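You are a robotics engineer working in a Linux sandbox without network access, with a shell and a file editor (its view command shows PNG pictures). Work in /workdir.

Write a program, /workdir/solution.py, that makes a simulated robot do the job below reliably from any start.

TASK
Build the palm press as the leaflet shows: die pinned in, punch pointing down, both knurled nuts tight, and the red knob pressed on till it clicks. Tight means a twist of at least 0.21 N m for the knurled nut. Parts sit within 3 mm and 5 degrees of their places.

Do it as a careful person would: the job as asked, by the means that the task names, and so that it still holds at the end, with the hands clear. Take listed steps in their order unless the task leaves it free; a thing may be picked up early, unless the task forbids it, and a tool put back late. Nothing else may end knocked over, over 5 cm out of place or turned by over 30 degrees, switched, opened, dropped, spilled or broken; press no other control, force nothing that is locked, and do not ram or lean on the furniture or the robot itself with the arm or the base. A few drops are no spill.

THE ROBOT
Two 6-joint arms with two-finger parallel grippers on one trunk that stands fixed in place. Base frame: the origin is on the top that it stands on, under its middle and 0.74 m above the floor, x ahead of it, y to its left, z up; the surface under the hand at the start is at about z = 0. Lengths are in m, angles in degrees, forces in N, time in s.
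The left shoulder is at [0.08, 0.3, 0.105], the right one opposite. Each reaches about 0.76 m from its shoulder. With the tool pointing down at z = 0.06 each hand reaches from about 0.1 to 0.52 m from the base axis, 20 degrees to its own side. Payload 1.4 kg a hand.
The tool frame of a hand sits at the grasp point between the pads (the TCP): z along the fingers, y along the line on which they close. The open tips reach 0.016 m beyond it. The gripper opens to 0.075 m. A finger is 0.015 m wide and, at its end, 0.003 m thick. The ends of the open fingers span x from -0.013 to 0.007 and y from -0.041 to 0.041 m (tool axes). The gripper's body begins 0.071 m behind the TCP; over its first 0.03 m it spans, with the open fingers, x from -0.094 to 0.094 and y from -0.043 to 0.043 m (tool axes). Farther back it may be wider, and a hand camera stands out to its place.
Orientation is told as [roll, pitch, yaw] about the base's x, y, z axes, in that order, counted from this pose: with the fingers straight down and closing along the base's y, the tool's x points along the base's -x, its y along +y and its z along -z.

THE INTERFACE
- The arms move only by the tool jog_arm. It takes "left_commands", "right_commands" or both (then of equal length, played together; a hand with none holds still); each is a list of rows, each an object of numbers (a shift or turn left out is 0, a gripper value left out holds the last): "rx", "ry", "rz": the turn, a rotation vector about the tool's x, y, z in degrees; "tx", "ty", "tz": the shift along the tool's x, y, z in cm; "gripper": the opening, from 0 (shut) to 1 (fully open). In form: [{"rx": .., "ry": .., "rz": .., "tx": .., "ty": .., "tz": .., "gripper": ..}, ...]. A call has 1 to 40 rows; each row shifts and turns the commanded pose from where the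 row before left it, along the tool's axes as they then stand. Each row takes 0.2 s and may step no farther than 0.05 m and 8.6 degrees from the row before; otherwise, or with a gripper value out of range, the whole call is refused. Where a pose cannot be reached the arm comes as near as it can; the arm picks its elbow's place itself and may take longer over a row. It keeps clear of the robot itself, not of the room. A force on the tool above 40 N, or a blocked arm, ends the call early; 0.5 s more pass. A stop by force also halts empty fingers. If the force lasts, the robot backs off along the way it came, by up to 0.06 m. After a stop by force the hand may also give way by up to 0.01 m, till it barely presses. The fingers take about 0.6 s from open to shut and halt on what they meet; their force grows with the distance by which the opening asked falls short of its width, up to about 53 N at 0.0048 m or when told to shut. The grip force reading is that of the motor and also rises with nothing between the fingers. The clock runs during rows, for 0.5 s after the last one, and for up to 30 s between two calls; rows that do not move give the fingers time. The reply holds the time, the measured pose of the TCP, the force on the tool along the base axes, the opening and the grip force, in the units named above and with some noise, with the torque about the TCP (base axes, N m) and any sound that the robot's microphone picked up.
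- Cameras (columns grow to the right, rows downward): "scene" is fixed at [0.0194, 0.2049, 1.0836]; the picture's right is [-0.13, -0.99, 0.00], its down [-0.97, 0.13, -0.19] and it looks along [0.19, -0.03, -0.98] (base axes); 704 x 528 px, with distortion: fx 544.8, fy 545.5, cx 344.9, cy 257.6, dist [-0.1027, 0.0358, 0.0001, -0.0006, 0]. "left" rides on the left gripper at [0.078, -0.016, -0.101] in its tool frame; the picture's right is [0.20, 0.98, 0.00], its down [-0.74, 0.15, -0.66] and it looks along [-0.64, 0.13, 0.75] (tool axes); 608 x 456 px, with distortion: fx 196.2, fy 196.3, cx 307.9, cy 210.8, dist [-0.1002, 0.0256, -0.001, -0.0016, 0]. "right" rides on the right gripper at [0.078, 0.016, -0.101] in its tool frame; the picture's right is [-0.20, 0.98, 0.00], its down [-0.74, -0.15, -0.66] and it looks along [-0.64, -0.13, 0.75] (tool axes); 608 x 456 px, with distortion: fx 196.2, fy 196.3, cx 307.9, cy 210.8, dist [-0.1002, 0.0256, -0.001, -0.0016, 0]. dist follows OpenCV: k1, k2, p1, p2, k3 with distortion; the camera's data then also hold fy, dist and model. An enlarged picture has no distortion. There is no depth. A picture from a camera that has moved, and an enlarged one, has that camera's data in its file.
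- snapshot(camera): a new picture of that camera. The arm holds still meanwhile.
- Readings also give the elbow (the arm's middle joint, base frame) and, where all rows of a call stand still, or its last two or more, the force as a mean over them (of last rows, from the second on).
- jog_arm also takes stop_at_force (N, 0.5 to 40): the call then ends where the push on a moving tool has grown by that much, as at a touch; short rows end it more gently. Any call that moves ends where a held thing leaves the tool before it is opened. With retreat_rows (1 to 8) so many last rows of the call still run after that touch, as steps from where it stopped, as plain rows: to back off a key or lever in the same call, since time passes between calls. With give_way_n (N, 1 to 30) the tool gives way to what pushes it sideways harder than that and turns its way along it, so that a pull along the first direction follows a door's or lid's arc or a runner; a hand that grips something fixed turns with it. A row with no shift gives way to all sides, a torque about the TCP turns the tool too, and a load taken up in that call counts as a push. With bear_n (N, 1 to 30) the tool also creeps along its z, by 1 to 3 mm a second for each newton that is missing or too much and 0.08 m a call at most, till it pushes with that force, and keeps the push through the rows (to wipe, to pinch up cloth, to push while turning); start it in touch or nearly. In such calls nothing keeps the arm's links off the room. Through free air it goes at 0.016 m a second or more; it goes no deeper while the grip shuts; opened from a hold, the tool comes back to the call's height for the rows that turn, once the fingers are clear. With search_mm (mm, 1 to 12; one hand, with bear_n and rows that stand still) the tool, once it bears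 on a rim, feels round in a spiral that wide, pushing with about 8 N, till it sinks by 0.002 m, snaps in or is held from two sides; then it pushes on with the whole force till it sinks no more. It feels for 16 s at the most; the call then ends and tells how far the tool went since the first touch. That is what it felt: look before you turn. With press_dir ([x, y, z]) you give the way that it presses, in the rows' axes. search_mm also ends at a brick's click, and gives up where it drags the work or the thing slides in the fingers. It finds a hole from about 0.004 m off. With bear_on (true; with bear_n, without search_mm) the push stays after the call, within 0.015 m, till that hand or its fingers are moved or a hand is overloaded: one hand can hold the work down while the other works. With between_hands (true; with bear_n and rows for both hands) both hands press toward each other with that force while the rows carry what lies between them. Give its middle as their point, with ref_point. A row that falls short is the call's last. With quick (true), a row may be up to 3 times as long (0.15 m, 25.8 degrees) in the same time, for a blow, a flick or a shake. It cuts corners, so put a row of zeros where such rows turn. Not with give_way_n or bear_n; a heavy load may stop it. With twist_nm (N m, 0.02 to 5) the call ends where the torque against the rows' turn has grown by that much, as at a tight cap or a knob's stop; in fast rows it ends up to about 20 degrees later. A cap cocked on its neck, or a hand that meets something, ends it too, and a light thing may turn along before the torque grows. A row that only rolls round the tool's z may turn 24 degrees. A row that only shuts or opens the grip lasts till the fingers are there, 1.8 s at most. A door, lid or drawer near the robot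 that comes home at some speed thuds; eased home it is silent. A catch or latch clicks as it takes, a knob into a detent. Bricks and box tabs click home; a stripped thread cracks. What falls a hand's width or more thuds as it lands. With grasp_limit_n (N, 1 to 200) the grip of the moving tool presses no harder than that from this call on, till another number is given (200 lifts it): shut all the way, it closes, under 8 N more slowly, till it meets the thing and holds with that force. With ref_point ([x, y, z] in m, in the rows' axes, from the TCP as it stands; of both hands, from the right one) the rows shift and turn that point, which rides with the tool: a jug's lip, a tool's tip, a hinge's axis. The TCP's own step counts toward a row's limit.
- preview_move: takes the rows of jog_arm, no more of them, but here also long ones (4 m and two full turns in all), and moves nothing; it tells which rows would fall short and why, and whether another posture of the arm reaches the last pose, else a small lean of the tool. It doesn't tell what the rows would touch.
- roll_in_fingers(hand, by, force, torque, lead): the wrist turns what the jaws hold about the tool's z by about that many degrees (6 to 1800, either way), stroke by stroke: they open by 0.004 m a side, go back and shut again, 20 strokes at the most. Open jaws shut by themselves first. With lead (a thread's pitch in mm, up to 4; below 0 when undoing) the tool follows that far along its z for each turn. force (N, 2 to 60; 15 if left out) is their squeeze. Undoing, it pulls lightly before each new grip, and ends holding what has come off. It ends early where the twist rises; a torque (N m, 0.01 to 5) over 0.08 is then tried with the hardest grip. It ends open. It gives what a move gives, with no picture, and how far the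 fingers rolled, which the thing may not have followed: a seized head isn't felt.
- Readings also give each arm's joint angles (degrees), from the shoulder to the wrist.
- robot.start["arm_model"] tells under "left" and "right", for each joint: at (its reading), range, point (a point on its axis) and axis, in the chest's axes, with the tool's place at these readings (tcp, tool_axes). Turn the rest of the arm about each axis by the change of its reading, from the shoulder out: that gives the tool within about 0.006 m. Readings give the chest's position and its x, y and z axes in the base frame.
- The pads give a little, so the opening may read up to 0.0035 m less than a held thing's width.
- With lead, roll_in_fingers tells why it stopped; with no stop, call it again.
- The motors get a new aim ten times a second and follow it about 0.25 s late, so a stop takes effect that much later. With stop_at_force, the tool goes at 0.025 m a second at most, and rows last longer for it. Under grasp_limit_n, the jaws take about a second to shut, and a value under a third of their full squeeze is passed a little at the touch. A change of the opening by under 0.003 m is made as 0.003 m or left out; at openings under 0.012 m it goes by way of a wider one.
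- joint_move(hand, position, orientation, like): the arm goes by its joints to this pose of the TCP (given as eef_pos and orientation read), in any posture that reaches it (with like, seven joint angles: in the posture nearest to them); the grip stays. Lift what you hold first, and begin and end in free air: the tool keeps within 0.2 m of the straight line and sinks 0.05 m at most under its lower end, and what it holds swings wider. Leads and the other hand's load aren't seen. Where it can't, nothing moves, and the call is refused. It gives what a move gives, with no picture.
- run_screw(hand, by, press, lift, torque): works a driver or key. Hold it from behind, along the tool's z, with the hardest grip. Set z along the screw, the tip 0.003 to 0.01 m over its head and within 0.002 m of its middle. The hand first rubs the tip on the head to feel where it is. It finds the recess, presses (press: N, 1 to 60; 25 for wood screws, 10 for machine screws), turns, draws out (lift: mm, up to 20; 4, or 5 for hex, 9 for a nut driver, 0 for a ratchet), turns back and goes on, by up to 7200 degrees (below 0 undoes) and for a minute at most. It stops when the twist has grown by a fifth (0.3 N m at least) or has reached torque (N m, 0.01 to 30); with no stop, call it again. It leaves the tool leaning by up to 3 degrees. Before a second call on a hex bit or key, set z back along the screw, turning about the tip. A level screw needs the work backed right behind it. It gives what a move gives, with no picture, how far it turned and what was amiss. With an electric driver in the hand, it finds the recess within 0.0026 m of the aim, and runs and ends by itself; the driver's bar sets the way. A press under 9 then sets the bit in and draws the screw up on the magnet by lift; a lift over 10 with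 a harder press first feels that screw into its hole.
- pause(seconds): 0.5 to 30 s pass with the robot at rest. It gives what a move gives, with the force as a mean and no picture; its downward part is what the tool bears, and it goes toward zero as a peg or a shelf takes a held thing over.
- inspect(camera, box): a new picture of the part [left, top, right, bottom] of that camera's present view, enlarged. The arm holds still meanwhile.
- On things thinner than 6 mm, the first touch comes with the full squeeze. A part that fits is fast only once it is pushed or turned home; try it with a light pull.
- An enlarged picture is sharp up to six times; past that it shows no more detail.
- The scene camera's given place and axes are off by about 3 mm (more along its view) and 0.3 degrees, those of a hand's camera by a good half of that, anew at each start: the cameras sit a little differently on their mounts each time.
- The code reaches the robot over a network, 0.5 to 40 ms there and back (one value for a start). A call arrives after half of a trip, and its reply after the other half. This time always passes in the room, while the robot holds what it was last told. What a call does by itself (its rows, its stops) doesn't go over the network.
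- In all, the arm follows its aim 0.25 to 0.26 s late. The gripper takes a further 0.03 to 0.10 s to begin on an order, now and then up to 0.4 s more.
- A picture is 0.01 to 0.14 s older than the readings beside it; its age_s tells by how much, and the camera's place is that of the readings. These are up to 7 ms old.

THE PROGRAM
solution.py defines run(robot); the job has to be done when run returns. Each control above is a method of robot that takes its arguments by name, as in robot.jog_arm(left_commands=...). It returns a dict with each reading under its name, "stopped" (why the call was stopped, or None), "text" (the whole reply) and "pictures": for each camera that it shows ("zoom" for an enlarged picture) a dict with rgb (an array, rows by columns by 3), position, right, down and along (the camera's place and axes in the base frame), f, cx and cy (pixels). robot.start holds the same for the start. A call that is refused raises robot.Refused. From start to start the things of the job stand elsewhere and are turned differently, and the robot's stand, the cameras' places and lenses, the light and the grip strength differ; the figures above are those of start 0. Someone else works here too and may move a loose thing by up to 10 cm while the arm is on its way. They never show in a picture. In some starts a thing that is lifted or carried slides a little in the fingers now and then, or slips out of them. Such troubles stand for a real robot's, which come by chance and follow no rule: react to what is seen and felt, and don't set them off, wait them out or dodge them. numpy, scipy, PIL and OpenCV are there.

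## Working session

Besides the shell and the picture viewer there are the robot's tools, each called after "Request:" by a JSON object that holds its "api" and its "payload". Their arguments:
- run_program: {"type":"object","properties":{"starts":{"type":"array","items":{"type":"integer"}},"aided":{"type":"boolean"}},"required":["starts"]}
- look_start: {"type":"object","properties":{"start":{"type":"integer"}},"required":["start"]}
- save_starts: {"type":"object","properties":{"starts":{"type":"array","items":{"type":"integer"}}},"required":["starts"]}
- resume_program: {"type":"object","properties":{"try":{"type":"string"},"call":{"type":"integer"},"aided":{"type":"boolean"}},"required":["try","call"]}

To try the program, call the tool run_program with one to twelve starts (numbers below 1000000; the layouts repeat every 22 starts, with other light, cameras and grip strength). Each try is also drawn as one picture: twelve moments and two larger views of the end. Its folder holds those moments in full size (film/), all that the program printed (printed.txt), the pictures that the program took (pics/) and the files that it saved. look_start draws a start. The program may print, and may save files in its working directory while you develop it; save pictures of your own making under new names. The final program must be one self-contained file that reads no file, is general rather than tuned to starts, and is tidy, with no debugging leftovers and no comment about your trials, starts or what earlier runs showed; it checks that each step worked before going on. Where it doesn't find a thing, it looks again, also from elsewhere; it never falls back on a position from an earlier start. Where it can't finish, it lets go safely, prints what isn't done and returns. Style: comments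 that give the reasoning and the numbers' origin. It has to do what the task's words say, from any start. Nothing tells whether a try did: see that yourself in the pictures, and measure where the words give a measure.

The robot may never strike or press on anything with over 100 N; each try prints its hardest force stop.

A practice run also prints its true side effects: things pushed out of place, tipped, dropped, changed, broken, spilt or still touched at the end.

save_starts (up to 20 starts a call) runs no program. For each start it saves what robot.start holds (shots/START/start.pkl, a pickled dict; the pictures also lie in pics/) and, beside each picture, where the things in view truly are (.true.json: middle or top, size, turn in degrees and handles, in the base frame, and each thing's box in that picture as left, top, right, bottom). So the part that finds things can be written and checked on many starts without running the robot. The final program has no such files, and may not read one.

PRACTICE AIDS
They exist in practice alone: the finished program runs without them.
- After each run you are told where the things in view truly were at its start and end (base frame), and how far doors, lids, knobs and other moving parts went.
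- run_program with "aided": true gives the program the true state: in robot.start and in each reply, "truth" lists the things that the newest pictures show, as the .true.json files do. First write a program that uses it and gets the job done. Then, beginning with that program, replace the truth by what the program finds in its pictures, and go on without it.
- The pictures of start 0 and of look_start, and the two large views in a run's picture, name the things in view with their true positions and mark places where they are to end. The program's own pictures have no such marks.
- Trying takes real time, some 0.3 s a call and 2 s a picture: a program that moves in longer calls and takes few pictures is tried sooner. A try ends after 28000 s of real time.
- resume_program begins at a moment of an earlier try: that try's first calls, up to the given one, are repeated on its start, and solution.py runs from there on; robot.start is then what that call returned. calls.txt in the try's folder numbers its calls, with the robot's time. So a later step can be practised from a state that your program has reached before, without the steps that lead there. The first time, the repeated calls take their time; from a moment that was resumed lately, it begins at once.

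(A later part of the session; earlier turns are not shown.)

```bash
cd /workdir; ls; ls dev dev/src; wc -l dev/src/*.py; cat runs/014_start0/printed.txt | tail -80
```

```text
dev
pics
runs
shots
solution.py
start0
view
dev:
__pycache__
aid.py
base.py
build.py
cal1.pkl
cal1.py
cal2.pkl
cal2.py
cal3.py
cal4.py
cal5.py
cal6.py
cal7.py
cal8.py
dims.py
dims2.py
fd.py
grip.py
kin.py
kin0.py
lay.py
lay2.py
lib.py
meas.py
mont.py
o_plan.py
plot.py
src
t_cal.py
t_seq.py
t_settle.py
vis.py
x0.pkl

dev/src:
10_geometry.py
20_shapes.py
25_things.py
30_pictures.py
35_colours.py
40_arm.py
45_hand.py
50_table.py
60_survey.py
70_handling.py
  106 dev/src/10_geometry.py
  140 dev/src/20_shapes.py
  106 dev/src/25_things.py
  127 dev/src/30_pictures.py
  100 dev/src/35_colours.py
  136 dev/src/40_arm.py
  215 dev/src/45_hand.py
  112 dev/src/50_table.py
   57 dev/src/60_survey.py
  339 dev/src/70_handling.py
 1438 total
255 shut  gap=19.2mm force=41.30 aim=[ 0.2   0.2  -1.08 -0.04  0.23  0.21] pulled=[-0.21  0.59 -0.52  0.21  0.03  0.05]
256 held#52 spring ag=0.29 moved=[ 0.83 -0.42  0.66 -1.43 -1.26  0.  ] grip=[-1.44 -0.07  3.13]
259 held#53 spring ag=0.21 moved=[ 0.05 -0.    0.32  2.25 -0.31 -0.01] grip=[-2.02 -0.68  3.21]
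261 press#54 press base found=True ag=0.75 moved=[ 0.18  0.23 -0.09 -0.08 -0.05 -0.01]
261 press#55 press base found=True ag=0.75 moved=[ 0.18  0.23 -0.09 -0.08 -0.05 -0.01]
268 start  off=[-0.43  0.03  0.29 -0.07  0.07 -0.09]
269 lower  aim=102.8mm off=[ 0.16  0.23  0.83  0.12  0.17 -0.02] force=[-0.8, 0.3, 0.2]
270 lower  aim=99.6mm off=[-0.74  0.68 -1.56  0.33  0.37  0.09] force=[1.3, -1.3, 0.8]
271 lower  aim=85.0mm off=[ 0.57  0.17 -1.01 -0.03 -0.11  0.14] force=[1.9, -2.8, 1.5]
272 lower  aim=80.0mm off=[ 0.4   0.41  0.09 -0.21 -0.08  0.11] force=[2.0, -3.3, 1.4]
273 lower  aim=77.0mm off=[ 0.43  0.5   1.19 -0.03 -0.11  0.04] force=[0.1, 0.2, 1.6]
274 lower  aim=63.2mm off=[-0.39  0.04  0.36 -0.16 -0.26 -0.07] force=[-0.6, -0.5, 2.3]
275 lower  aim=48.5mm off=[ 0.23  0.71 -0.54  0.05  0.09 -0.02] force=[-0.6, -0.8, 2.1]
276 lower  aim=33.0mm off=[0.03 0.25 0.09 0.13 0.15 0.08] force=[0.0, 0.1, 1.8]
277 lower  aim=18.1mm off=[-0.02  0.15 -1.35 -0.06  0.06  0.01] force=[0.0, -0.7, 2.4]
278 lower  aim=5.8mm off=[-0.06 -0.25  1.12 -0.    0.   -0.02] force=[-0.4, -0.7, 2.9]
282 after#56 spring
===== relay ram plate left merit 0.52 tilt -30 pick heading -25 seat heading -25 release 0 plan 0.2s [0.2  0.3  0.02] [0.28 0.48]
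284 lying#57 ram plate merit=0.87 ag=0.92 moved=[-1.97  1.14  0.39  0.2   0.22 -0.18]
286 lying#58 ram plate merit=0.71 ag=0.93 moved=[ 0.24 -0.07  0.14 -0.1   0.05 -0.03]
290 shut  gap=31.6mm force=52.30 aim=[-0.16  0.47 -0.43  0.14  0.07 -0.12] pulled=[-0.49  0.09 -0.6  -0.25  0.12 -0.15]
291 held#59 ram plate ag=0.91 moved=[ 0.51 -0.34 -0.19 -0.29  0.09 -0.01] grip=[-2.83 -0.2  10.51]
294 held#60 ram plate ag=0.91 moved=[-0.03 -0.11 -0.1  -0.11  0.2  -0.02] grip=[-2.94 -0.26 10.57]
297 lower  aim=2.8mm off=[ 1.12 -0.54  1.2  -0.09 -0.2   0.03] force=[-0.4, -0.6, -0.2]
298 lower  aim=1.0mm off=[ 0.26  0.27 -0.2   0.11  0.03 -0.13] force=[-1.4, -0.2, -0.1]
299 lower  aim=-2.2mm off=[-0.14  0.59  2.71  0.03  0.07  0.02] force=[-0.5, -0.5, 2.5]
===== seat ram plate left merit 0.81 tilt 10 pick heading -25 seat heading -90 release 0 plan 0.1s [0.28 0.48 0.02] [0.3  0.08]
304 lying#61 ram plate merit=0.81 ag=0.93 moved=[ 2.1  -0.25 -0.71  0.07 -0.29 -0.22]
306 lying#62 ram plate merit=0.75 ag=0.94 moved=[-0.32  0.39  0.24 -0.05 -0.1   0.13]
314 shut  gap=31.6mm force=51.50 aim=[-0.41 -0.53  0.03 -0.13  0.11 -0.04] pulled=[-0.99 -0.5   0.35 -0.13  0.18  0.06]
315 held#63 ram plate ag=0.88 moved=[-0.29 -1.84  0.48 -0.07  0.    0.01] grip=[-0.67 -0.17 11.15]
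318 held#64 ram plate ag=0.84 moved=[ 0.03  0.02  0.02 -0.    0.01  0.01] grip=[-0.65 -0.13 11.13]
320 press#65 press base found=True ag=0.65 moved=[-2.45 -3.15  0.25  0.85 -0.75 -0.05]
320 press#66 press base found=True ag=0.65 moved=[-2.45 -3.15  0.25  0.85 -0.75 -0.05]
329 start  off=[-0.1   0.53  0.19  0.09  0.07  0.12]
330 lower  aim=62.7mm off=[-0.38 -0.14  0.59 -0.01  0.18 -0.1 ] force=[1.3, -1.7, -0.9]
331 lower  aim=59.3mm off=[-0.53  0.59 -2.23  0.2   0.37 -0.03] force=[2.8, -1.6, -0.4]
332 lower  aim=45.0mm off=[ 0.43  0.49 -0.86  0.09  0.27  0.09] force=[3.0, -3.7, 0.5]
333 lower  aim=40.1mm off=[ 0.25 -0.53  3.57 -0.62 -0.49 -0.07] force=[3.8, -3.9, 3.4]
334 lower  aim=39.7mm off=[-0.17 -0.85  3.51 -0.51 -0.4   0.01] force=[0.8, -0.9, 3.0]
335 held#67 ram plate ag=0.83 moved=[ 0.   -0.02  0.08  0.08  0.06  0.01] grip=[-0.71 -0.11 11.06]
337 held#68 ram plate ag=0.83 moved=[ 0.01 -0.01 -0.05 -0.02  0.    0.  ] grip=[-0.71 -0.1  11.1 ]
339 press#69 press base found=True ag=0.94 moved=[-0.19  2.29 -0.53 -0.92  0.26 -0.08]
339 press#70 press base found=True ag=0.94 moved=[-0.19  2.29 -0.53 -0.92  0.26 -0.08]
348 start  off=[-0.15 -0.13 -0.18  0.06 -0.03 -0.1 ]
349 lower  aim=62.3mm off=[ 0.17 -0.16 -0.25 -0.13  0.27  0.25] force=[2.9, -2.9, 0.3]
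350 lower  aim=58.1mm off=[ 0.25 -1.1  -0.24 -0.14  0.08 -0.11] force=[3.5, -3.2, 0.3]
351 lower  aim=45.0mm off=[-1.02  0.78 -1.03  0.07  0.17 -0.13] force=[4.3, -2.6, 1.2]
352 lower  aim=40.0mm off=[-0.8   0.28  3.64 -0.13 -0.03  0.1 ] force=[3.4, -3.4, 3.7]
353 lower  aim=39.6mm off=[-0.7   0.14  3.86 -0.24 -0.22  0.04] force=[1.3, -1.5, 4.8]
354 held#71 ram plate ag=0.81 moved=[ 0.04 -0.15  0.17  0.01 -0.05 -0.  ] grip=[-0.89 -0.07 10.97]
356 held#72 ram plate ag=0.84 moved=[-0.01  0.   -0.02 -0.02  0.04  0.  ] grip=[-0.87 -0.07 10.99]
358 press#73 press base found=True ag=0.73 moved=[-1.88 -0.3  -0.37  0.03 -0.6   0.05]
358 press#74 press base found=True ag=0.73 moved=[-1.88 -0.3  -0.37  0.03 -0.6   0.05]
360 start  off=[-0.04 -0.29  0.52 -0.04 -0.02 -0.15]
361 lower  aim=63.0mm off=[ 0.02  0.3   1.45 -0.04  0.17  0.02] force=[1.9, -3.0, 0.7]
362 lower  aim=60.5mm off=[-0.27  0.33 -2.38  0.27  0.17 -0.18] force=[3.5, -2.2, 0.9]
363 lower  aim=45.0mm off=[-0.78 -0.52 -0.92  0.18  0.25  0.1 ] force=[3.0, -3.2, 0.3]
364 lower  aim=40.1mm off=[-0.05 -0.21  3.84 -0.54 -0.41  0.23] force=[3.5, -3.4, 3.0]
365 lower  aim=39.9mm off=[-0.3  -0.2   3.18 -0.24 -0.62 -0.04] force=[-0.8, 0.8, 2.2]
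366 held#75 ram plate ag=0.82 moved=[ 0.06 -0.13  0.14  0.05 -0.03 -0.  ] grip=[-1.04 -0.02 10.88]
368 held#76 ram plate ag=0.84 moved=[ 0.04 -0.01 -0.05 -0.04 -0.05 -0.  ] grip=[-1.03 -0.   10.93]
370 press#77 press base found=True ag=0.85 moved=[-2.08  0.48 -0.16 -0.11 -0.55 -0.01]
370 press#78 press base found=True ag=0.85 moved=[-2.08  0.48 -0.16 -0.11 -0.55 -0.01]
374 start  off=[ 0.29  0.13 -0.48  0.06  0.05  0.02]
375 lower  aim=62.0mm off=[-0.21 -0.67  2.03 -0.04 -0.15 -0.05] force=[3.9, -3.3, 1.5]
376 lower  aim=60.1mm off=[ 0.13 -0.44  3.64 -0.35 -0.43 -0.1 ] force=[3.3, -4.0, 3.9]
377 lower  aim=59.7mm off=[ 0.48 -0.06  3.58 -0.56 -0.52  0.02] force=[1.3, -1.8, 5.3]
378 held#79 ram plate ag=0.84 moved=[-0.   -0.08  0.05  0.02  0.09  0.01] grip=[-1.12  0.02 10.9 ]
Traceback (most recent call last):
  File "solution.py", line 1548, in run
    seat_part(tb,arm,seat,plan.goal,plan.release);let_go(tb,arm,plan.goal,seat.hover-plan.release+5*MM)
    ~~~~~~~~~^^^^^^^^^^^^^^^^^^^^^^^^^^^^^^^^^^^^
  File "solution.py", line 1416, in seat_part
    raise Trouble(f"the {thing.kind.name} does not go in")
<run_path>.Trouble: the ram plate does not go in
```

```bash
cd /workdir/dev; cat src/10_geometry.py src/20_shapes.py src/25_things.py
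```

```text
import itertools

import cv2
import numpy as np
from scipy.optimize import least_squares
from scipy.spatial import ConvexHull
from scipy.spatial.transform import Rotation

MM = 0.001
DEG = np.pi / 180
UP = np.array([0.0, 0.0, 1.0])


class Trouble(Exception):
    """A step did not work out; the text says what was seen or felt."""


# ---------------------------------------------------------------- rigid poses

def pose(rot=np.eye(3), at=(0, 0, 0)):
    T = np.eye(4)
    T[:3, :3], T[:3, 3] = rot, at
    return T


def shift(x=0.0, y=0.0, z=0.0):
    return pose(at=(x, y, z))


def spin(angle):
    return pose(rz(angle))


def inv(T):
    return pose(T[:3, :3].T, -T[:3, :3].T @ T[:3, 3])


def apply(T, points):
    return np.asarray(points) @ T[:3, :3].T + T[:3, 3]


def turn(vector):
    return cv2.Rodrigues(np.array(vector, float))[0]


def turn_of(rot):
    return Rotation.from_matrix(rot).as_rotvec()


def rx(angle):
    return turn((angle, 0, 0))


def ry(angle):
    return turn((0, angle, 0))


def rz(angle):
    return turn((0, 0, angle))


def nudged(T, step):
    """T shifted by step[:3] and turned about its own origin by step[3:], both in world axes."""
    return pose(turn(step[3:]) @ T[:3, :3], T[:3, 3] + step[:3])


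def between(A, B):
    """The step that nudges A into B."""
    return np.r_[B[:3, 3] - A[:3, 3], turn_of(B[:3, :3] @ A[:3, :3].T)]


def raised(T, height):
    return shift(z=height) @ T


def norm(vector):
    return float(np.linalg.norm(vector))


def wrap(angle):
    return (angle + np.pi) % (2 * np.pi) - np.pi


def yaw_of(T):
    return np.arctan2(T[1, 0] - T[0, 1], T[0, 0] + T[1, 1])


def lean_of(T):
    return np.arccos(np.clip(T[2, 2], -1, 1))


FINGERS_DOWN = np.diag([-1.0, 1.0, -1.0])


def hand(at, heading, tilt):
    """A tool pose: its camera faces `heading`, and the fingers lean that way by `tilt`."""
    return pose(rz(heading) @ ry(-tilt) @ FINGERS_DOWN, at)


def heading_of(T):
    return np.arctan2(-T[0, 1], T[1, 1])


def tilt_of(T):
    return np.arctan2(-T[2, 0], -T[2, 2])


# ---------------------------------------------------------------- solids
# Every thing is a few boxes and cylinders in a frame of its own, given in mm. The same solids
# serve to draw its edges, to tell what it hides and to keep the hand clear of it.

SKIN = 0.2 * MM     # an edge lying on a solid's surface does not count as hidden by that solid


class Box:
    def __init__(self, x, y, z, paint=None, edges=True):
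        self.low, self.high = np.array([x, y, z], float).T * MM
        self.paint, self.edges = paint, edges
        self.corners = np.array(list(itertools.product(*zip(self.low, self.high))))

    def outline(self, eye, step):
        """Points and directions along the edges that border a face turned to the eye."""
        points, along = [np.zeros((0, 3))], [np.zeros((0, 3))]
        for a, b, c in ((0, 1, 2), (1, 2, 0), (2, 0, 1)):
            n = max(2, int((self.high[a] - self.low[a]) / step))
            run = self.low[a] + (np.arange(n) + 0.5) / n * (self.high[a] - self.low[a])
            faces = [((self.low[k], eye[k] < self.low[k]), (self.high[k], eye[k] > self.high[k]))
                     for k in (b, c)]
            for (at_b, sees_b), (at_c, sees_c) in itertools.product(*faces):
                if sees_b or sees_c:
                    p = np.empty((n, 3))
                    p[:, a], p[:, b], p[:, c] = run, at_b, at_c
                    points.append(p)
                    along.append(np.tile(np.eye(3)[a], (n, 1)))
        return np.vstack(points), np.vstack(along)

    def hides(self, eye, points):
        ray = points - eye
        ray[np.abs(ray) < 1e-9] = 1e-9
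        a, b = (self.low + SKIN - eye) / ray, (self.high - SKIN - eye) / ray
        enter, leave = np.minimum(a, b).max(1), np.maximum(a, b).min(1)
        return (enter < leave) & (enter < 1) & (leave > 0)

    def distance(self, points):
        out = np.maximum(self.low - points, points - self.high)
        return np.linalg.norm(np.maximum(out, 0), axis=-1) + np.minimum(out.max(-1), 0)


class Cylinder:
    def __init__(self, diameter, z, paint=None, at=(0, 0), edges=True):
        self.centre, self.radius, self.z = np.array(at) * MM, diameter * MM / 2, np.array(z) * MM
        self.paint, self.edges = paint, edges
        self.corners = np.vstack([self.rim(height, 16)[0] for height in self.z])

    def rim(self, height, n):
        angle = (np.arange(n) + 0.5) * 2 * np.pi / n
        out = np.c_[np.cos(angle), np.sin(angle), np.zeros(n)]
        return np.r_[self.centre, height] + self.radius * out, np.cross(UP, out), out

    def outline(self, eye, step):
        """The seen parts of both rims and the two lines where the side turns away."""
        points, along = [], []
        for height, sees_face in zip(self.z, (eye[2] < self.z[0], eye[2] > self.z[1])):
            p, t, out = self.rim(height, max(12, int(2 * np.pi * self.radius / step)))
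            seen = sees_face | (((eye - p) * out).sum(1) > 0)
            points.append(p[seen])
            along.append(t[seen])
        off = eye[:2] - self.centre
        if norm(off) > 1.05 * self.radius:
            n = max(2, int((self.z[1] - self.z[0]) / step))
            run = self.z[0] + (np.arange(n) + 0.5) / n * (self.z[1] - self.z[0])
            for side in (1, -1):
                angle = np.arctan2(off[1], off[0]) + side * np.arccos(self.radius / norm(off))
                foot = self.centre + self.radius * np.array([np.cos(angle), np.sin(angle)])
                points.append(np.c_[np.tile(foot, (n, 1)), run])
                along.append(np.tile(UP, (n, 1)))
        return np.vstack(points), np.vstack(along)

    def hides(self, eye, points):
        ray, off = points - eye, eye[:2] - self.centre
        ray[np.abs(ray) < 1e-9] = 1e-9
        a, b = (ray[:, :2] ** 2).sum(1), ray[:, :2] @ off
        square = b * b - a * (off @ off - (self.radius - SKIN) ** 2)
        root = np.sqrt(np.maximum(square, 0))
        foot, top = (self.z[0] + SKIN - eye[2]) / ray[:, 2], (self.z[1] - SKIN - eye[2]) / ray[:, 2]
        enter = np.maximum((-b - root) / a, np.minimum(foot, top))
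        leave = np.minimum((-b + root) / a, np.maximum(foot, top))
        return (square > 0) & (enter < leave) & (enter < 1) & (leave > 0)

    def distance(self, points):
        side = np.linalg.norm(points[..., :2] - self.centre, axis=-1) - self.radius
        ends = np.maximum(self.z[0] - points[..., 2], points[..., 2] - self.z[1])
        return (np.hypot(np.maximum(side, 0), np.maximum(ends, 0))
                + np.minimum(np.maximum(side, ends), 0))


class Circle(Cylinder):
    """The rim of a hole or an inlay, on a face that looks up (facing 1) or down (-1)."""

    def __init__(self, diameter, z, at=(0, 0), facing=1, paint=None):
        super().__init__(diameter, (z, z), paint, at)
        self.facing = facing

    def outline(self, eye, step):
        p, t, _ = self.rim(self.z[0], max(12, int(2 * np.pi * self.radius / step)))
        n = len(p) if (eye[2] - self.z[0]) * self.facing > 0 else 0
        return p[:n], t[:n]

    def hides(self, eye, points):
        return np.zeros(len(points), bool)

    def distance(self, points):
        return np.ones(points.shape[:-1])


class Wedge:
    """A convex piece of the hand; it hides things, but its edges are not used."""

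    def __init__(self, corners):
        self.corners, self.paint, self.edges = np.array(corners, float) * MM, None, False
        planes = np.unique(ConvexHull(self.corners).equations.round(9), axis=0)
        self.normals, self.offsets = planes[:, :3], planes[:, 3]

    def hides(self, eye, points):
        rate = (points - eye) @ self.normals.T
        rate[np.abs(rate) < 1e-9] = 1e-9
        cut = -(self.normals @ eye + self.offsets) / rate
        enter, leave = np.where(rate < 0, cut, 0).max(1), np.where(rate > 0, cut, 1).min(1)
        return enter < leave


def surface_points(solids, step=6 * MM):
    """Points spread over the solids' surfaces, for tests of clearance."""
    found = []
    for solid in solids:
        if isinstance(solid, Circle):
            continue
        points = [solid.corners]
        for triangle in solid.corners[ConvexHull(solid.corners).simplices]:
            n = int(max(norm(triangle[k] - triangle[k - 1]) for k in range(3)) / step * 2) + 1
            shares = [(i, j, n - i - j) for i in range(n + 1) for j in range(n + 1 - i)]
            points.append(np.array(shares) / n @ triangle)
        points = np.vstack(points)
        first = np.unique(np.round(points / step), axis=0, return_index=True)[1]
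        found.append(points[np.union1d(first, np.arange(len(solid.corners)))])
    return np.vstack(found)


# ---------------------------------------------------------------- the things of the job
# Sizes were measured in enlarged pictures. A part's frame lies in the middle of its underside,
# as it sits in the finished press; the press's x points away from the robot.

class Kind:
    """A sort of thing.

    grips: (pinch point, closing axis, width, how far below that point the fingertips may go);
    rests: the other ways in which it can lie on the
    table, as turns from upright; alike: the turns that leave it looking and working the same.
    """

    def __init__(self, name, solids, count=1, grips=(), rests=(), alike=(), round_=False):
        self.name, self.solids, self.count, self.round = name, solids, count, round_
        self.grips = [(np.array(point) * MM, np.eye(3)[axis], width * MM, below * MM)
                      for point, axis, width, below in grips]
        self.paint = next((solid.paint for solid in solids if solid.paint), None)
        self.corners = np.vstack([solid.corners for solid in solids])
        self.middle = (self.corners.min(0) + self.corners.max(0)) / 2
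        self.radius = np.linalg.norm(self.corners - self.middle, axis=1).max()
        self.rests = [self.resting(rot) for rot in (np.eye(3), *rests)]
        self.alike = [pose(rot, self.middle - rot @ self.middle) for rot in (np.eye(3), *alike)]
        self.skin = surface_points(solids) if grips else None

    def resting(self, rot):
        """The pose on the table with this turn, its middle over the origin."""
        return pose(rot, [*-(rot @ self.middle)[:2], -(self.corners @ rot[2]).min()])


HALF_TURN, OVER, TOPPLED = rz(np.pi), ry(np.pi), ry(np.pi / 2)
POST_X, POST_Y, PIN_X, PLATE_TOP, POST_TOP, STUD_TOP = 12, 58, -26, 24, 127, 148
POSTS = [(POST_X, POST_Y), (POST_X, -POST_Y)]


def ring(name, diameter, height, paint):
    return Kind(name, [Cylinder(diameter, (0, height), paint), Circle(13, height),
                       Circle(13, 0, facing=-1)], count=2, round_=True,
                grips=[((0, 0, height / 2 + 1), 1, diameter, min(height / 2 - 2, 14))], rests=[TOPPLED], alike=[OVER])


BASE = Kind("press base", [
    Box((-54.9, 54.9), (-84.9, 84.9), (2.6, PLATE_TOP), "green"), Circle(8.6, PLATE_TOP, (PIN_X, 0)),
    Box((30.6, 36.7), (-28.7, 28.7), (PLATE_TOP, 29.3)),
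    *(Box((-5.6, 30.6), side, (PLATE_TOP, 29.3)) for side in ((22.8, 28.7), (-28.7, -22.8))),
    *(solid for at in POSTS for solid in (
        Cylinder(11.9, (PLATE_TOP, POST_TOP), at=at), Cylinder(7.85, (POST_TOP, 147.3), at=at),
        Circle(5.9, STUD_TOP, at)))])
BASE.rests = [np.eye(4)]
DIE = Kind("die", [
    Box((-18, 18), (-22, 22), (0, 19.7), "warm"), Box((-50, -18), (-12, 12), (0, 5.6), "warm"),
    Circle(9.2, 5.6, (-38, 0)), Circle(9.2, 0, (-38, 0), -1),
    Box((-4.2, 4.2), (-12.7, 12.7), (19.69, 19.7))],
    grips=[((-2, 0, 14.5), 1, 44, 7)], rests=[OVER, TOPPLED, rx(np.pi / 2), rx(-np.pi / 2)])
PIN = Kind("die pin", [Cylinder(16, (17, 35), "red"), Cylinder(8, (0, 17))], round_=True,
           grips=[((0, 0, 27), 1, 16, 7.5)], rests=[OVER, ry(77 * DEG)])
COLLAR = ring("collar", 21.8, 20, "warm")
SPRING = ring("spring", 20.7, 40, "warm")
SPACER = ring("spacer", 21.9, 28, "pale")
RAM = Kind("ram plate", [
    Box((-16, 16), (-75, 75), (16, 30), "pale"), Box((-4, 4), (-12.5, 12.5), (0, 16)),
    Cylinder(19, (30, 38), "pale"), Circle(11.8, 38),
    *(Circle(13.2, z, (0, y), facing) for y in (POST_Y, -POST_Y) for z, facing in ((30, 1), (16, -1)))],
    grips=[((0, 0, 23), 0, 32, 10), ((0, 0, 19), 2, 38, 10)], rests=[TOPPLED], alike=[HALF_TURN])
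CROSSHEAD = Kind("crosshead", [
    Box((-15, 15), (-75, 75), (0, 12), "green"),
    *(Circle(bore, z, (0, y), facing) for y, bore in ((POST_Y, 9.1), (0, 11), (-POST_Y, 9.1))
      for z, facing in ((12, 1), (0, -1)))],
    grips=[((0, 0, 8), 0, 30, 5.5)], rests=[TOPPLED], alike=[HALF_TURN, OVER, OVER @ HALF_TURN])
NUT = Kind("knurled nut", [
    Cylinder(28, (6, 18), "pale"), Circle(15.5, 18, paint="warm"), Circle(8.5, 17.5),
    Cylinder(16, (0, 6), "warm"), Circle(8.5, 0, facing=-1)], count=2, round_=True,
    grips=[((0, 0, 12), 1, 28, 8.5)], rests=[OVER, TOPPLED])
ROD = Kind("push rod", [Cylinder(10, (0, 73)), Cylinder(8, (73, 84), "warm"), Circle(6, 85)],
           round_=True, grips=[((0, 0, 60), 1, 10, 12)], rests=[TOPPLED])
KNOB = Kind("knob", [Cylinder(42, (17, 26), "red"), Cylinder(22, (0, 17), "red"),
                     Cylinder(24, (26, 30), "red", edges=False)], round_=True,
            grips=[((0, 0, 20.5), 1, 42, 10)], rests=[OVER])
BLOCK = Kind("pin block", [Box((-50, 50), (-25, 25), (0, 22), "warm")], alike=[HALF_TURN])
REST = Kind("wooden rest", [Box((-42, 42), (-24, 24), (0, 24), "warm")], alike=[HALF_TURN])
LEAFLET = Kind("leaflet", [Box((0, 3), (-210, 210), (0, 297), "pale")])
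LEAFLET.rests = [LEAFLET.resting(ry(27 * DEG))]
SPOOL = Kind("spool", [Cylinder(92, (86, 90), "warm"), Cylinder(92, (0, 86), edges=False)], round_=True)
ROLL = Kind("roll", [Cylinder(124, (0, 25), "warm")], round_=True)
PARTS = [DIE, PIN, COLLAR, SPRING, RAM, SPACER, CROSSHEAD, NUT, ROD, KNOB]


class Thing:
    """One thing and where it is taken to be; `built` once it sits in the press."""

    def __init__(self, kind, T, score=1.0):
        self.kind, self.T, self.score, self.built = kind, T, score, False

    @property
    def middle(self):
        return apply(self.T, self.kind.middle)

    @property
    def corners(self):
        return apply(self.T, self.kind.corners)

    def distance(self, points):
        local = apply(inv(self.T), points)
        return np.min([solid.distance(local) for solid in self.kind.solids
                       if not isinstance(solid, Circle)], axis=0)
```

```bash
cd /workdir/dev; cat src/30_pictures.py src/35_colours.py src/40_arm.py
```

```text
# ---------------------------------------------------------------- measuring in pictures

class Picture:
    """A picture, its lens, and the camera's pose T (x to the right, y down, z along the view)."""

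    def __init__(self, data):
        self.rgb = data["rgb"]
        self.size = np.array(self.rgb.shape[1::-1])
        u, _, v = np.linalg.svd(np.array([data["right"], data["down"], data["along"]]).T)
        self.T = self.read = pose(u @ v, data["position"])
        self.focal = np.array([data["f"], data.get("fy", data["f"])])
        self.centre = np.array([data["cx"], data["cy"]])
        self.dist = np.array(data["dist"][:4]) if "dist" in data else np.zeros(4)
        self.smooth = cv2.GaussianBlur(self.rgb.astype(np.float32), (0, 0), 1.0)
        self.hiders = []    # (solids, pose) of whatever is known to stand in the view

    @property
    def eye(self):
        return self.T[:3, 3]

    def project(self, points):
        local = apply(inv(self.T), points)
        x, y = (local[..., k] / np.maximum(local[..., 2], 1e-3) for k in (0, 1))
        k1, k2, p1, p2 = self.dist
        r2 = np.minimum(x * x + y * y, 9.0)
        k = 1 + k1 * r2 + k2 * r2 * r2
        return np.stack([x * k + 2 * p1 * x * y + p2 * (r2 + 2 * x * x),
                         y * k + p1 * (r2 + 2 * y * y) + 2 * p2 * x * y], -1) * self.focal + self.centre

    def rays(self, pixels):
        flat = (np.reshape(pixels, (-1, 1, 2)) - self.centre) / self.focal
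        flat = cv2.undistortPoints(flat, np.eye(3), self.dist)[:, 0]
        return np.c_[flat, np.ones(len(flat))] @ self.T[:3, :3].T

    def on_level(self, pixels, z):
        """Where the pixels' rays meet the level z; far away if they never do."""
        rays = self.rays(pixels)
        return self.eye + rays * (z - self.eye[2]) / np.minimum(rays[:, 2:], -1e-3)

    def shows(self, points, border=3):
        """Which points lie inside the frame and behind nothing known."""
        pixels = self.project(points)
        shown = ((pixels > border) & (pixels < self.size - 1 - border)).all(1)
        shown &= (points - self.eye) @ self.T[:3, 2] > 0.01
        for solids, T in self.hiders:
            shown &= ~hidden(solids, T, self.eye, points)
        return shown


def hidden(solids, T, eye, points):
    back = inv(T)
    eye, points = apply(back, eye), apply(back, points)
    return np.any([solid.hides(eye, points) for solid in solids], axis=0)


def outline(solids, T, picture, spacing=4):
    """Points every few pixels along the edges in view, their pixels and their normals there."""
    eye = apply(inv(T), picture.eye)
    drawn = [solid.outline(eye, spacing * norm(eye - solid.corners.mean(0)) / picture.focal[0])
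             for solid in solids if solid.edges]
    points = apply(T, np.vstack([p for p, _ in drawn]))
    along = np.vstack([t for _, t in drawn]) @ T[:3, :3].T
    shown = picture.shows(points) & ~hidden(solids, T, picture.eye, points)
    points, along = points[shown], along[shown]
    pixels = picture.project(points)
    run = picture.project(points + 0.1 * MM * along) - pixels
    run /= np.linalg.norm(run, axis=1, keepdims=True) + 1e-12
    return points, pixels, np.c_[-run[:, 1], run[:, 0]]


def find_edges(picture, pixels, normals, reach):
    """Along each normal: how far off the likeliest change of colour lies, and how sharp it is."""
    steps = np.arange(-reach - 1, reach + 1.01, 0.5)
    across = (pixels[:, None] + steps[:, None] * normals[:, None]).astype(np.float32)
    aside = (normals[:, None, ::-1] * [1, -1]).astype(np.float32)
    colour = sum(cv2.remap(picture.smooth, across + np.float32(k) * aside, None, cv2.INTER_CUBIC,
                           borderMode=cv2.BORDER_REPLICATE) for k in (-1.5, 0, 1.5)) / 3
    slope, steps = np.linalg.norm(colour[:, 2:] - colour[:, :-2], axis=2), steps[1:-1]
    before, here, after = slope[:, :-2], slope[:, 1:-1], slope[:, 2:]
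    nearness = np.exp(-0.5 * (steps[1:-1] / (0.7 * reach)) ** 2)
    merit = np.where((here >= before) & (here > after), np.sqrt(here) * nearness, 0)
    best = np.arange(len(merit)), merit.argmax(1)
    a, b, c = before[best], here[best], after[best]
    offset = steps[1:-1][best[1]] + 0.25 * (a - c) / np.minimum(a - 2 * b + c, -1e-6)
    return offset, np.where(merit[best] > 0, b, 0)


def spread(across, up, lean, yaw):
    """The covariance of a pose from its deviations in mm and degrees."""
    return np.diag(np.r_[np.array([across, across, up]) * MM, np.array([lean, lean, yaw]) * DEG] ** 2)


def fit(solids, T, pictures, covariance, reaches=(12, 8, 5, 3, 3, 2), about=(0, 0, 0)):
    """Move the solids till their edges lie on those of the pictures.

    The search narrows through `reaches` (pixels), and the pose is held to T by `covariance`,
    which counts from the point `about` of the solids' frame. Returns the pose, the share of
    edge points that agree within a pixel, and the new covariance.
    """
    start, prior, agreement = T @ pose(at=about), np.linalg.inv(covariance), 0.0
    now, information = start, prior
    for reach in reaches:
        rows, offsets, sharpness = [], [], []
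        for picture in pictures:
            points, pixels, normals = outline(solids, now @ pose(at=-np.array(about)), picture)
            if len(points):
                pull = np.stack([((picture.project(points + 1e-5 * axis) - pixels) * normals).sum(1)
                                 for axis in np.eye(3)], axis=1) / 1e-5
                rows.append(np.c_[pull, np.cross(points - now[:3, 3], pull)])
                offset, sharp = find_edges(picture, pixels, normals, reach)
                offsets.append(offset)
                sharpness.append(sharp)
        if sum(map(len, rows)) < 10:
            return T, 0.0, covariance
        J, offset, sharp = np.vstack(rows), np.concatenate(offsets), np.concatenate(sharpness)
        step, gone = np.zeros(6), between(start, now)
        for scale in np.array([0.6, 0.4, 0.25, 0.25]) * reach:
            # Faint and stray edges count less. Neighbouring points err alike, so each one is
            # taken as good to 2 pixels only.
            weight = np.clip((sharp - 1.5) / 5, 0, 1) / (1 + ((offset - J @ step) / scale) ** 2) ** 2 / 4
            information = (J.T * weight) @ J + prior
            step = np.linalg.solve(information, (J.T * weight) @ offset - prior @ gone)
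        now = nudged(now, step)
        agreement = np.mean((np.abs(offset - J @ step) < 1) & (sharp > 3))
    return now @ pose(at=-np.array(about)), agreement, np.linalg.inv(information)


# ---------------------------------------------------------------- finding things in pictures

def ramp(value, low, high):
    return np.clip((value - low) / (high - low), 0, 1)


def table_colour(picture):
    """The table is grey, so its median colour in a wide picture gives the light's cast."""
    grid = np.mgrid[0.1:0.45:0.02, -0.5:0.5:0.02, 0:1].reshape(3, -1).T
    columns, rows = picture.project(grid[picture.shows(grid)]).astype(int).T
    return np.median(picture.smooth[rows, columns] if len(rows) > 20
                     else picture.smooth.reshape(-1, 3), axis=0)


def paints(image, grey, window):
    """For each pixel, how surely (0 to 1) it is red, warm (brass, yellow, wood), green or pale.

    Pale is what outshines the table within `window` pixels, so that sunlit patches do not count.
    """
    r, g, b = np.moveaxis(np.log(image * (grey.mean() / grey).astype(np.float32) + 12), 2, 0)
    red = ramp(r - g, 0.35, 0.55) * ramp((r - g) - (g - b), 0.15, 0.35)
    warm = ramp(r - b, 0.25, 0.45) * ramp(g - b, 0.12, 0.25) * (1 - red)
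    green = ramp(g - r, 0.12, 0.25) * ramp(g - b, -0.08, 0.0)
    g = np.ascontiguousarray(g)
    table = cv2.morphologyEx(g, cv2.MORPH_OPEN, np.ones((int(window) | 1,) * 2, np.uint8))
    pale = ramp(g - table, 0.2, 0.4) * (1 - np.maximum(np.maximum(red, warm), green))
    return {"red": red, "warm": warm, "green": green, "pale": pale}


class Clues:
    """A picture shrunk to `grain` metres a pixel at some point: its paints, and its edges by direction."""

    def __init__(self, picture, point, grain):
        self.picture = picture
        depth = (point - picture.eye) @ picture.T[:3, 2]
        self.scale = float(np.clip(depth / picture.focal[0] / grain, 0.1, 1))
        image = cv2.resize(picture.rgb, None, fx=self.scale, fy=self.scale,
                           interpolation=cv2.INTER_AREA).astype(np.float32)
        # No pale part is over 45 mm wide.
        self.paints = paints(image, picture.grey, 45 * MM / depth * picture.focal[0] * self.scale)
        light = cv2.GaussianBlur(np.log(image + 12), (0, 0), 0.7)
        dx, dy = (cv2.Sobel(light, -1, 1 - k, k) / 8 for k in (0, 1))
        self.edges = []
        for angle in np.arange(8) * np.pi / 8:
            c, s = np.float32(np.cos(angle)), np.float32(np.sin(angle))
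            across = np.linalg.norm(dx * c + dy * s, axis=2) - np.linalg.norm(dy * c - dx * s, axis=2)
            self.edges.append(ramp(across, 0.01, 0.12))

    def shrunk(self, pixels):
        return (pixels + 0.5) * self.scale - 0.5

    def stencil(self, kind, T, corner, size):
        """Masks of where each paint of the kind shows, and (under None) of the whole thing."""
        masks = {}
        for solid in kind.solids:
            shape = self.shrunk(self.picture.project(apply(T, solid.corners))) - corner
            hull = cv2.convexHull((np.clip(shape, -2000, 2000) * 16).astype(np.int32))
            for paint in {solid.paint, None}:
                cv2.fillConvexPoly(masks.setdefault(paint, np.zeros(size[::-1], np.uint8)), hull, 1, shift=4)
        return masks

    def match(self, kind, T, reach):
        """Slide the thing, as it would look at T, up to `reach` shrunk pixels each way.

        Returns the best merit (edges where it has edges, its paint inside and none round it;
        1 at most) and the shift in pixels of the picture.
        """
        _, pixels, normals = outline(kind.solids, T, self.picture, 2 / self.scale)
        if len(pixels) < 12:
            return 0.0, np.zeros(2)
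        pixels = np.round(self.shrunk(pixels)).astype(int)
        corner, size = pixels.min(0) - 4, np.ptp(pixels, axis=0) + 9

        def window(image, outside):
            move = np.float32([[1, 0, reach - corner[0]], [0, 1, reach - corner[1]]])
            return cv2.warpAffine(image, move, tuple(size + 2 * reach), flags=cv2.INTER_NEAREST,
                                  borderValue=outside)

        span = 2 * reach + 1
        edges = [window(image, 0.3) for image in self.edges]
        bins = np.round(np.arctan2(normals[:, 1], normals[:, 0]) / (np.pi / 8)).astype(int) % 8
        merit = sum(edges[k][y:y + span, x:x + span] for (x, y), k in zip(pixels - corner, bins)) / len(bins)
        masks = self.stencil(kind, T, corner, size)
        inside = masks[kind.paint]
        band = (cv2.dilate(masks[None], np.ones((7, 7), np.uint8))
                - cv2.dilate(masks[None], np.ones((3, 3), np.uint8)))
        template = (inside / max(inside.sum(), 1) - band / max(band.sum(), 1)).astype(np.float32)
        merit += cv2.matchTemplate(window(self.paints[kind.paint], 0.5), template, cv2.TM_CCORR)
        _, best, _, at = cv2.minMaxLoc(merit)
        return best / 2, (np.array(at) - reach) / self.scale

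    def slide(self, kind, T, distance):
        """The merit and pose of the thing after sliding it up to `distance` over the table."""
        middle = apply(T, kind.middle)
        depth = max((middle - self.picture.eye) @ self.picture.T[:3, 2], 0.03)
        merit, move = self.match(kind, T, int(distance / depth * self.picture.focal[0] * self.scale) + 1)
        found = self.picture.on_level(self.picture.project(middle) + move, middle[2])[0]
        return merit, pose(at=found - middle) @ T

# ---------------------------------------------------------------- the arms
# Link lengths and joint ranges are those of robot.start["arm_model"], taken to the posture with
# the upper arm upright and the fingers down. Its third joint is fixed and is left out here.

ARM_BASE = {"left": np.array([0.06, 0.3, 0.105]), "right": np.array([0.06, -0.3, 0.105])}
MIRROR = {"left": 1.0, "right": -1.0}
SHOULDER_OUT, UPPER_ARM, FOREARM, WRIST_DROP = 0.02, 0.264, np.array([0.245, 0.0, 0.06]), 0.074
WRIST_TO_TCP = np.array([0.044, 0.0, 0.1663])
JOINT_LOW = np.array([-148, -88, 2, -88, 2, -118]) * DEG
JOINT_HIGH = np.array([173, 118, 175, 88, 178, 118]) * DEG
FULL_GAP = 0.075


def rotations(axis, angles):
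    """One rotation matrix about x, y or z (axis 0, 1, 2) for each angle."""
    b, c = (axis + 1) % 3, (axis + 2) % 3
    R = np.zeros((len(angles), 3, 3))
    R[:, axis, axis] = 1
    R[:, b, b] = R[:, c, c] = np.cos(angles)
    R[:, c, b] = np.sin(angles)
    R[:, b, c] = -R[:, c, b]
    return R


def forward(side, q):
    """Tool poses, and the shoulder, elbow and two wrist points, for rows of joint angles."""
    q, s = np.atleast_2d(q), MIRROR[side]
    swing = rotations(2, -s * q[:, 0])
    pitch = np.cumsum(q[:, 1:4] - [0, np.pi / 2, np.pi / 2], axis=1)
    upper, fore, wrist = (swing @ rotations(1, pitch[:, k]) for k in range(3))
    links = [swing[:, :, 0] * SHOULDER_OUT, upper[:, :, 2] * UPPER_ARM, fore @ FOREARM,
             -wrist[:, :, 2] * WRIST_DROP]
    joints = ARM_BASE[side] + np.cumsum(np.stack(links, axis=1), axis=1)
    T = np.tile(np.eye(4), (len(q), 1, 1))
    T[:, :3, :3] = (wrist @ rotations(0, s * (q[:, 4] - np.pi / 2))
                    @ rotations(2, s * q[:, 5]) @ FINGERS_DOWN)
    T[:, :3, 3] = joints[:, 3] + T[:, :3, :3] @ WRIST_TO_TCP
    return T, joints


def inverse(side, T):
    """Joint angles (elbow up) for tool poses; NaN where the arm is too short."""
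    T, s = np.reshape(T, (-1, 4, 4)), MIRROR[side]
    wrist = T[:, :3, 3] - T[:, :3, :3] @ WRIST_TO_TCP - ARM_BASE[side]
    swing = np.arctan2(wrist[:, 1], wrist[:, 0])
    M = rotations(2, -swing) @ T[:, :3, :3] @ FINGERS_DOWN
    pitch = np.arctan2(M[:, 0, 2], M[:, 2, 2])
    sway, roll = -np.arcsin(np.clip(M[:, 1, 2], -1, 1)), np.arctan2(M[:, 1, 0], M[:, 1, 1])
    out = np.hypot(wrist[:, 0], wrist[:, 1]) - SHOULDER_OUT + WRIST_DROP * np.sin(pitch)
    up = wrist[:, 2] + WRIST_DROP * np.cos(pitch)
    span = np.hypot(out, up)
    cosine = (UPPER_ARM ** 2 + span ** 2 - FOREARM @ FOREARM) / (2 * UPPER_ARM * span)
    upper = np.arctan2(out, up) - np.arccos(np.where(np.abs(cosine) <= 1, cosine, np.nan))
    fore = (np.arctan2(FOREARM[2], FOREARM[0])
            - np.arctan2(up - UPPER_ARM * np.cos(upper), out - UPPER_ARM * np.sin(upper)))
    return np.c_[-s * swing, upper, fore - upper + np.pi / 2, pitch - fore + np.pi / 2,
                 s * sway + np.pi / 2, s * roll]


def joint_room(q):
    """How far the joint nearest to its end is from it; below zero out of reach."""
    return np.nan_to_num(np.minimum(q - JOINT_LOW, JOINT_HIGH - q).min(-1), nan=-1.0)


def read_pose(reply, side):
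    rot = Rotation.from_euler("xyz", reply[side + "_orientation"], degrees=True).as_matrix()
    return pose(rot @ FINGERS_DOWN, reply[side + "_eef_pos"])


class ArmError:
    """Where the hand truly is for given readings, learnt anew from pictures of the press.

    Terms: a zero error for each joint, sag of the four joints that carry weight, a shift and a
    lean of the arm's foot, and the seat of the camera on the hand.
    """

    # What to expect before any picture: the wrist carries most of the "2 to 6 degrees", and the
    # camera's seat is off by "a good half" of 3 mm and 0.3 degrees.
    SPREAD = np.r_[np.array([1.0, 1.0, 1.0, 3.0, 3.0, 3.0]) * DEG,
                   np.array([0.75, 1.2, 4.5, 4.5]) * DEG,
                   np.array([15.0, 15.0, 6.0]) * MM, np.array([0.5, 1.0]) * DEG,
                   np.full(3, 1.5 * MM), np.full(3, 0.2 * DEG)]

    def __init__(self, side, mount):
        self.side, self.mount = side, mount
        self.terms = np.zeros(len(self.SPREAD))
        self.sightings = []

    def tool(self, q, terms=None):
        x = self.terms if terms is None else terms
        q = np.atleast_2d(q)
        T, joints = forward(self.side, q)
        # Sag follows the lever of the hand's weight, which acts about 0.07 m beyond the wrist.
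        lever = (joints[:, 3] + 0.07 * T[:, :3, 2])[:, None] - joints
        swing = -MIRROR[self.side] * q[:, :1]
        ahead = lever[..., 0] * np.cos(swing) + lever[..., 1] * np.sin(swing)
        aside = lever[:, 3:, 1] * np.cos(swing) - lever[:, 3:, 0] * np.sin(swing)
        bent = q + x[:6]
        bent[:, 1:5] += x[6:10] * np.c_[ahead[:, :3], -MIRROR[self.side] * aside]
        foot = ARM_BASE[self.side]
        stand = pose(turn((x[13], x[14], 0)), foot + x[10:13]) @ pose(at=-foot)
        return stand @ forward(self.side, bent)[0]

    def seat(self, terms=None):
        """The camera's pose in the tool's frame."""
        return nudged(self.mount, (self.terms if terms is None else terms)[15:])

    def joints(self, T):
        """The readings at which the tool truly has the poses T."""
        T = np.reshape(T, (-1, 4, 4))
        aim = T
        for _ in range(4):
            q = inverse(self.side, aim)
            aim = aim @ np.linalg.inv(self.tool(np.nan_to_num(q))) @ T
        return inverse(self.side, aim)

    def learn(self, q, camera, covariance):
        """Add one sighting (the camera's true pose at readings q) and fit all terms again."""
        slack = np.diag(np.r_[np.full(3, 0.3 * MM), np.full(3, 0.08 * DEG)] ** 2)
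        weight = np.linalg.cholesky(np.linalg.inv(covariance + slack)).T
        self.sightings.append((q, camera, weight))
        Q, C, W = (np.array(column) for column in zip(*self.sightings[-40:]))

        def misfit(scaled):
            x = scaled * self.SPREAD
            P = self.tool(Q, x) @ self.seat(x)
            off = np.c_[P[:, :3, 3] - C[:, :3, 3],
                        turn_of(P[:, :3, :3] @ C[:, :3, :3].transpose(0, 2, 1))]
            off = np.einsum("nij,nj->ni", W, off)
            # A sighting that is many deviations out is a misfit and counts less.
            damp = (1 + (off ** 2).sum(1, keepdims=True) / 30) ** -0.25
            return np.r_[(off * damp).ravel(), scaled]

        self.terms = least_squares(misfit, self.terms / self.SPREAD, max_nfev=8).x * self.SPREAD
```

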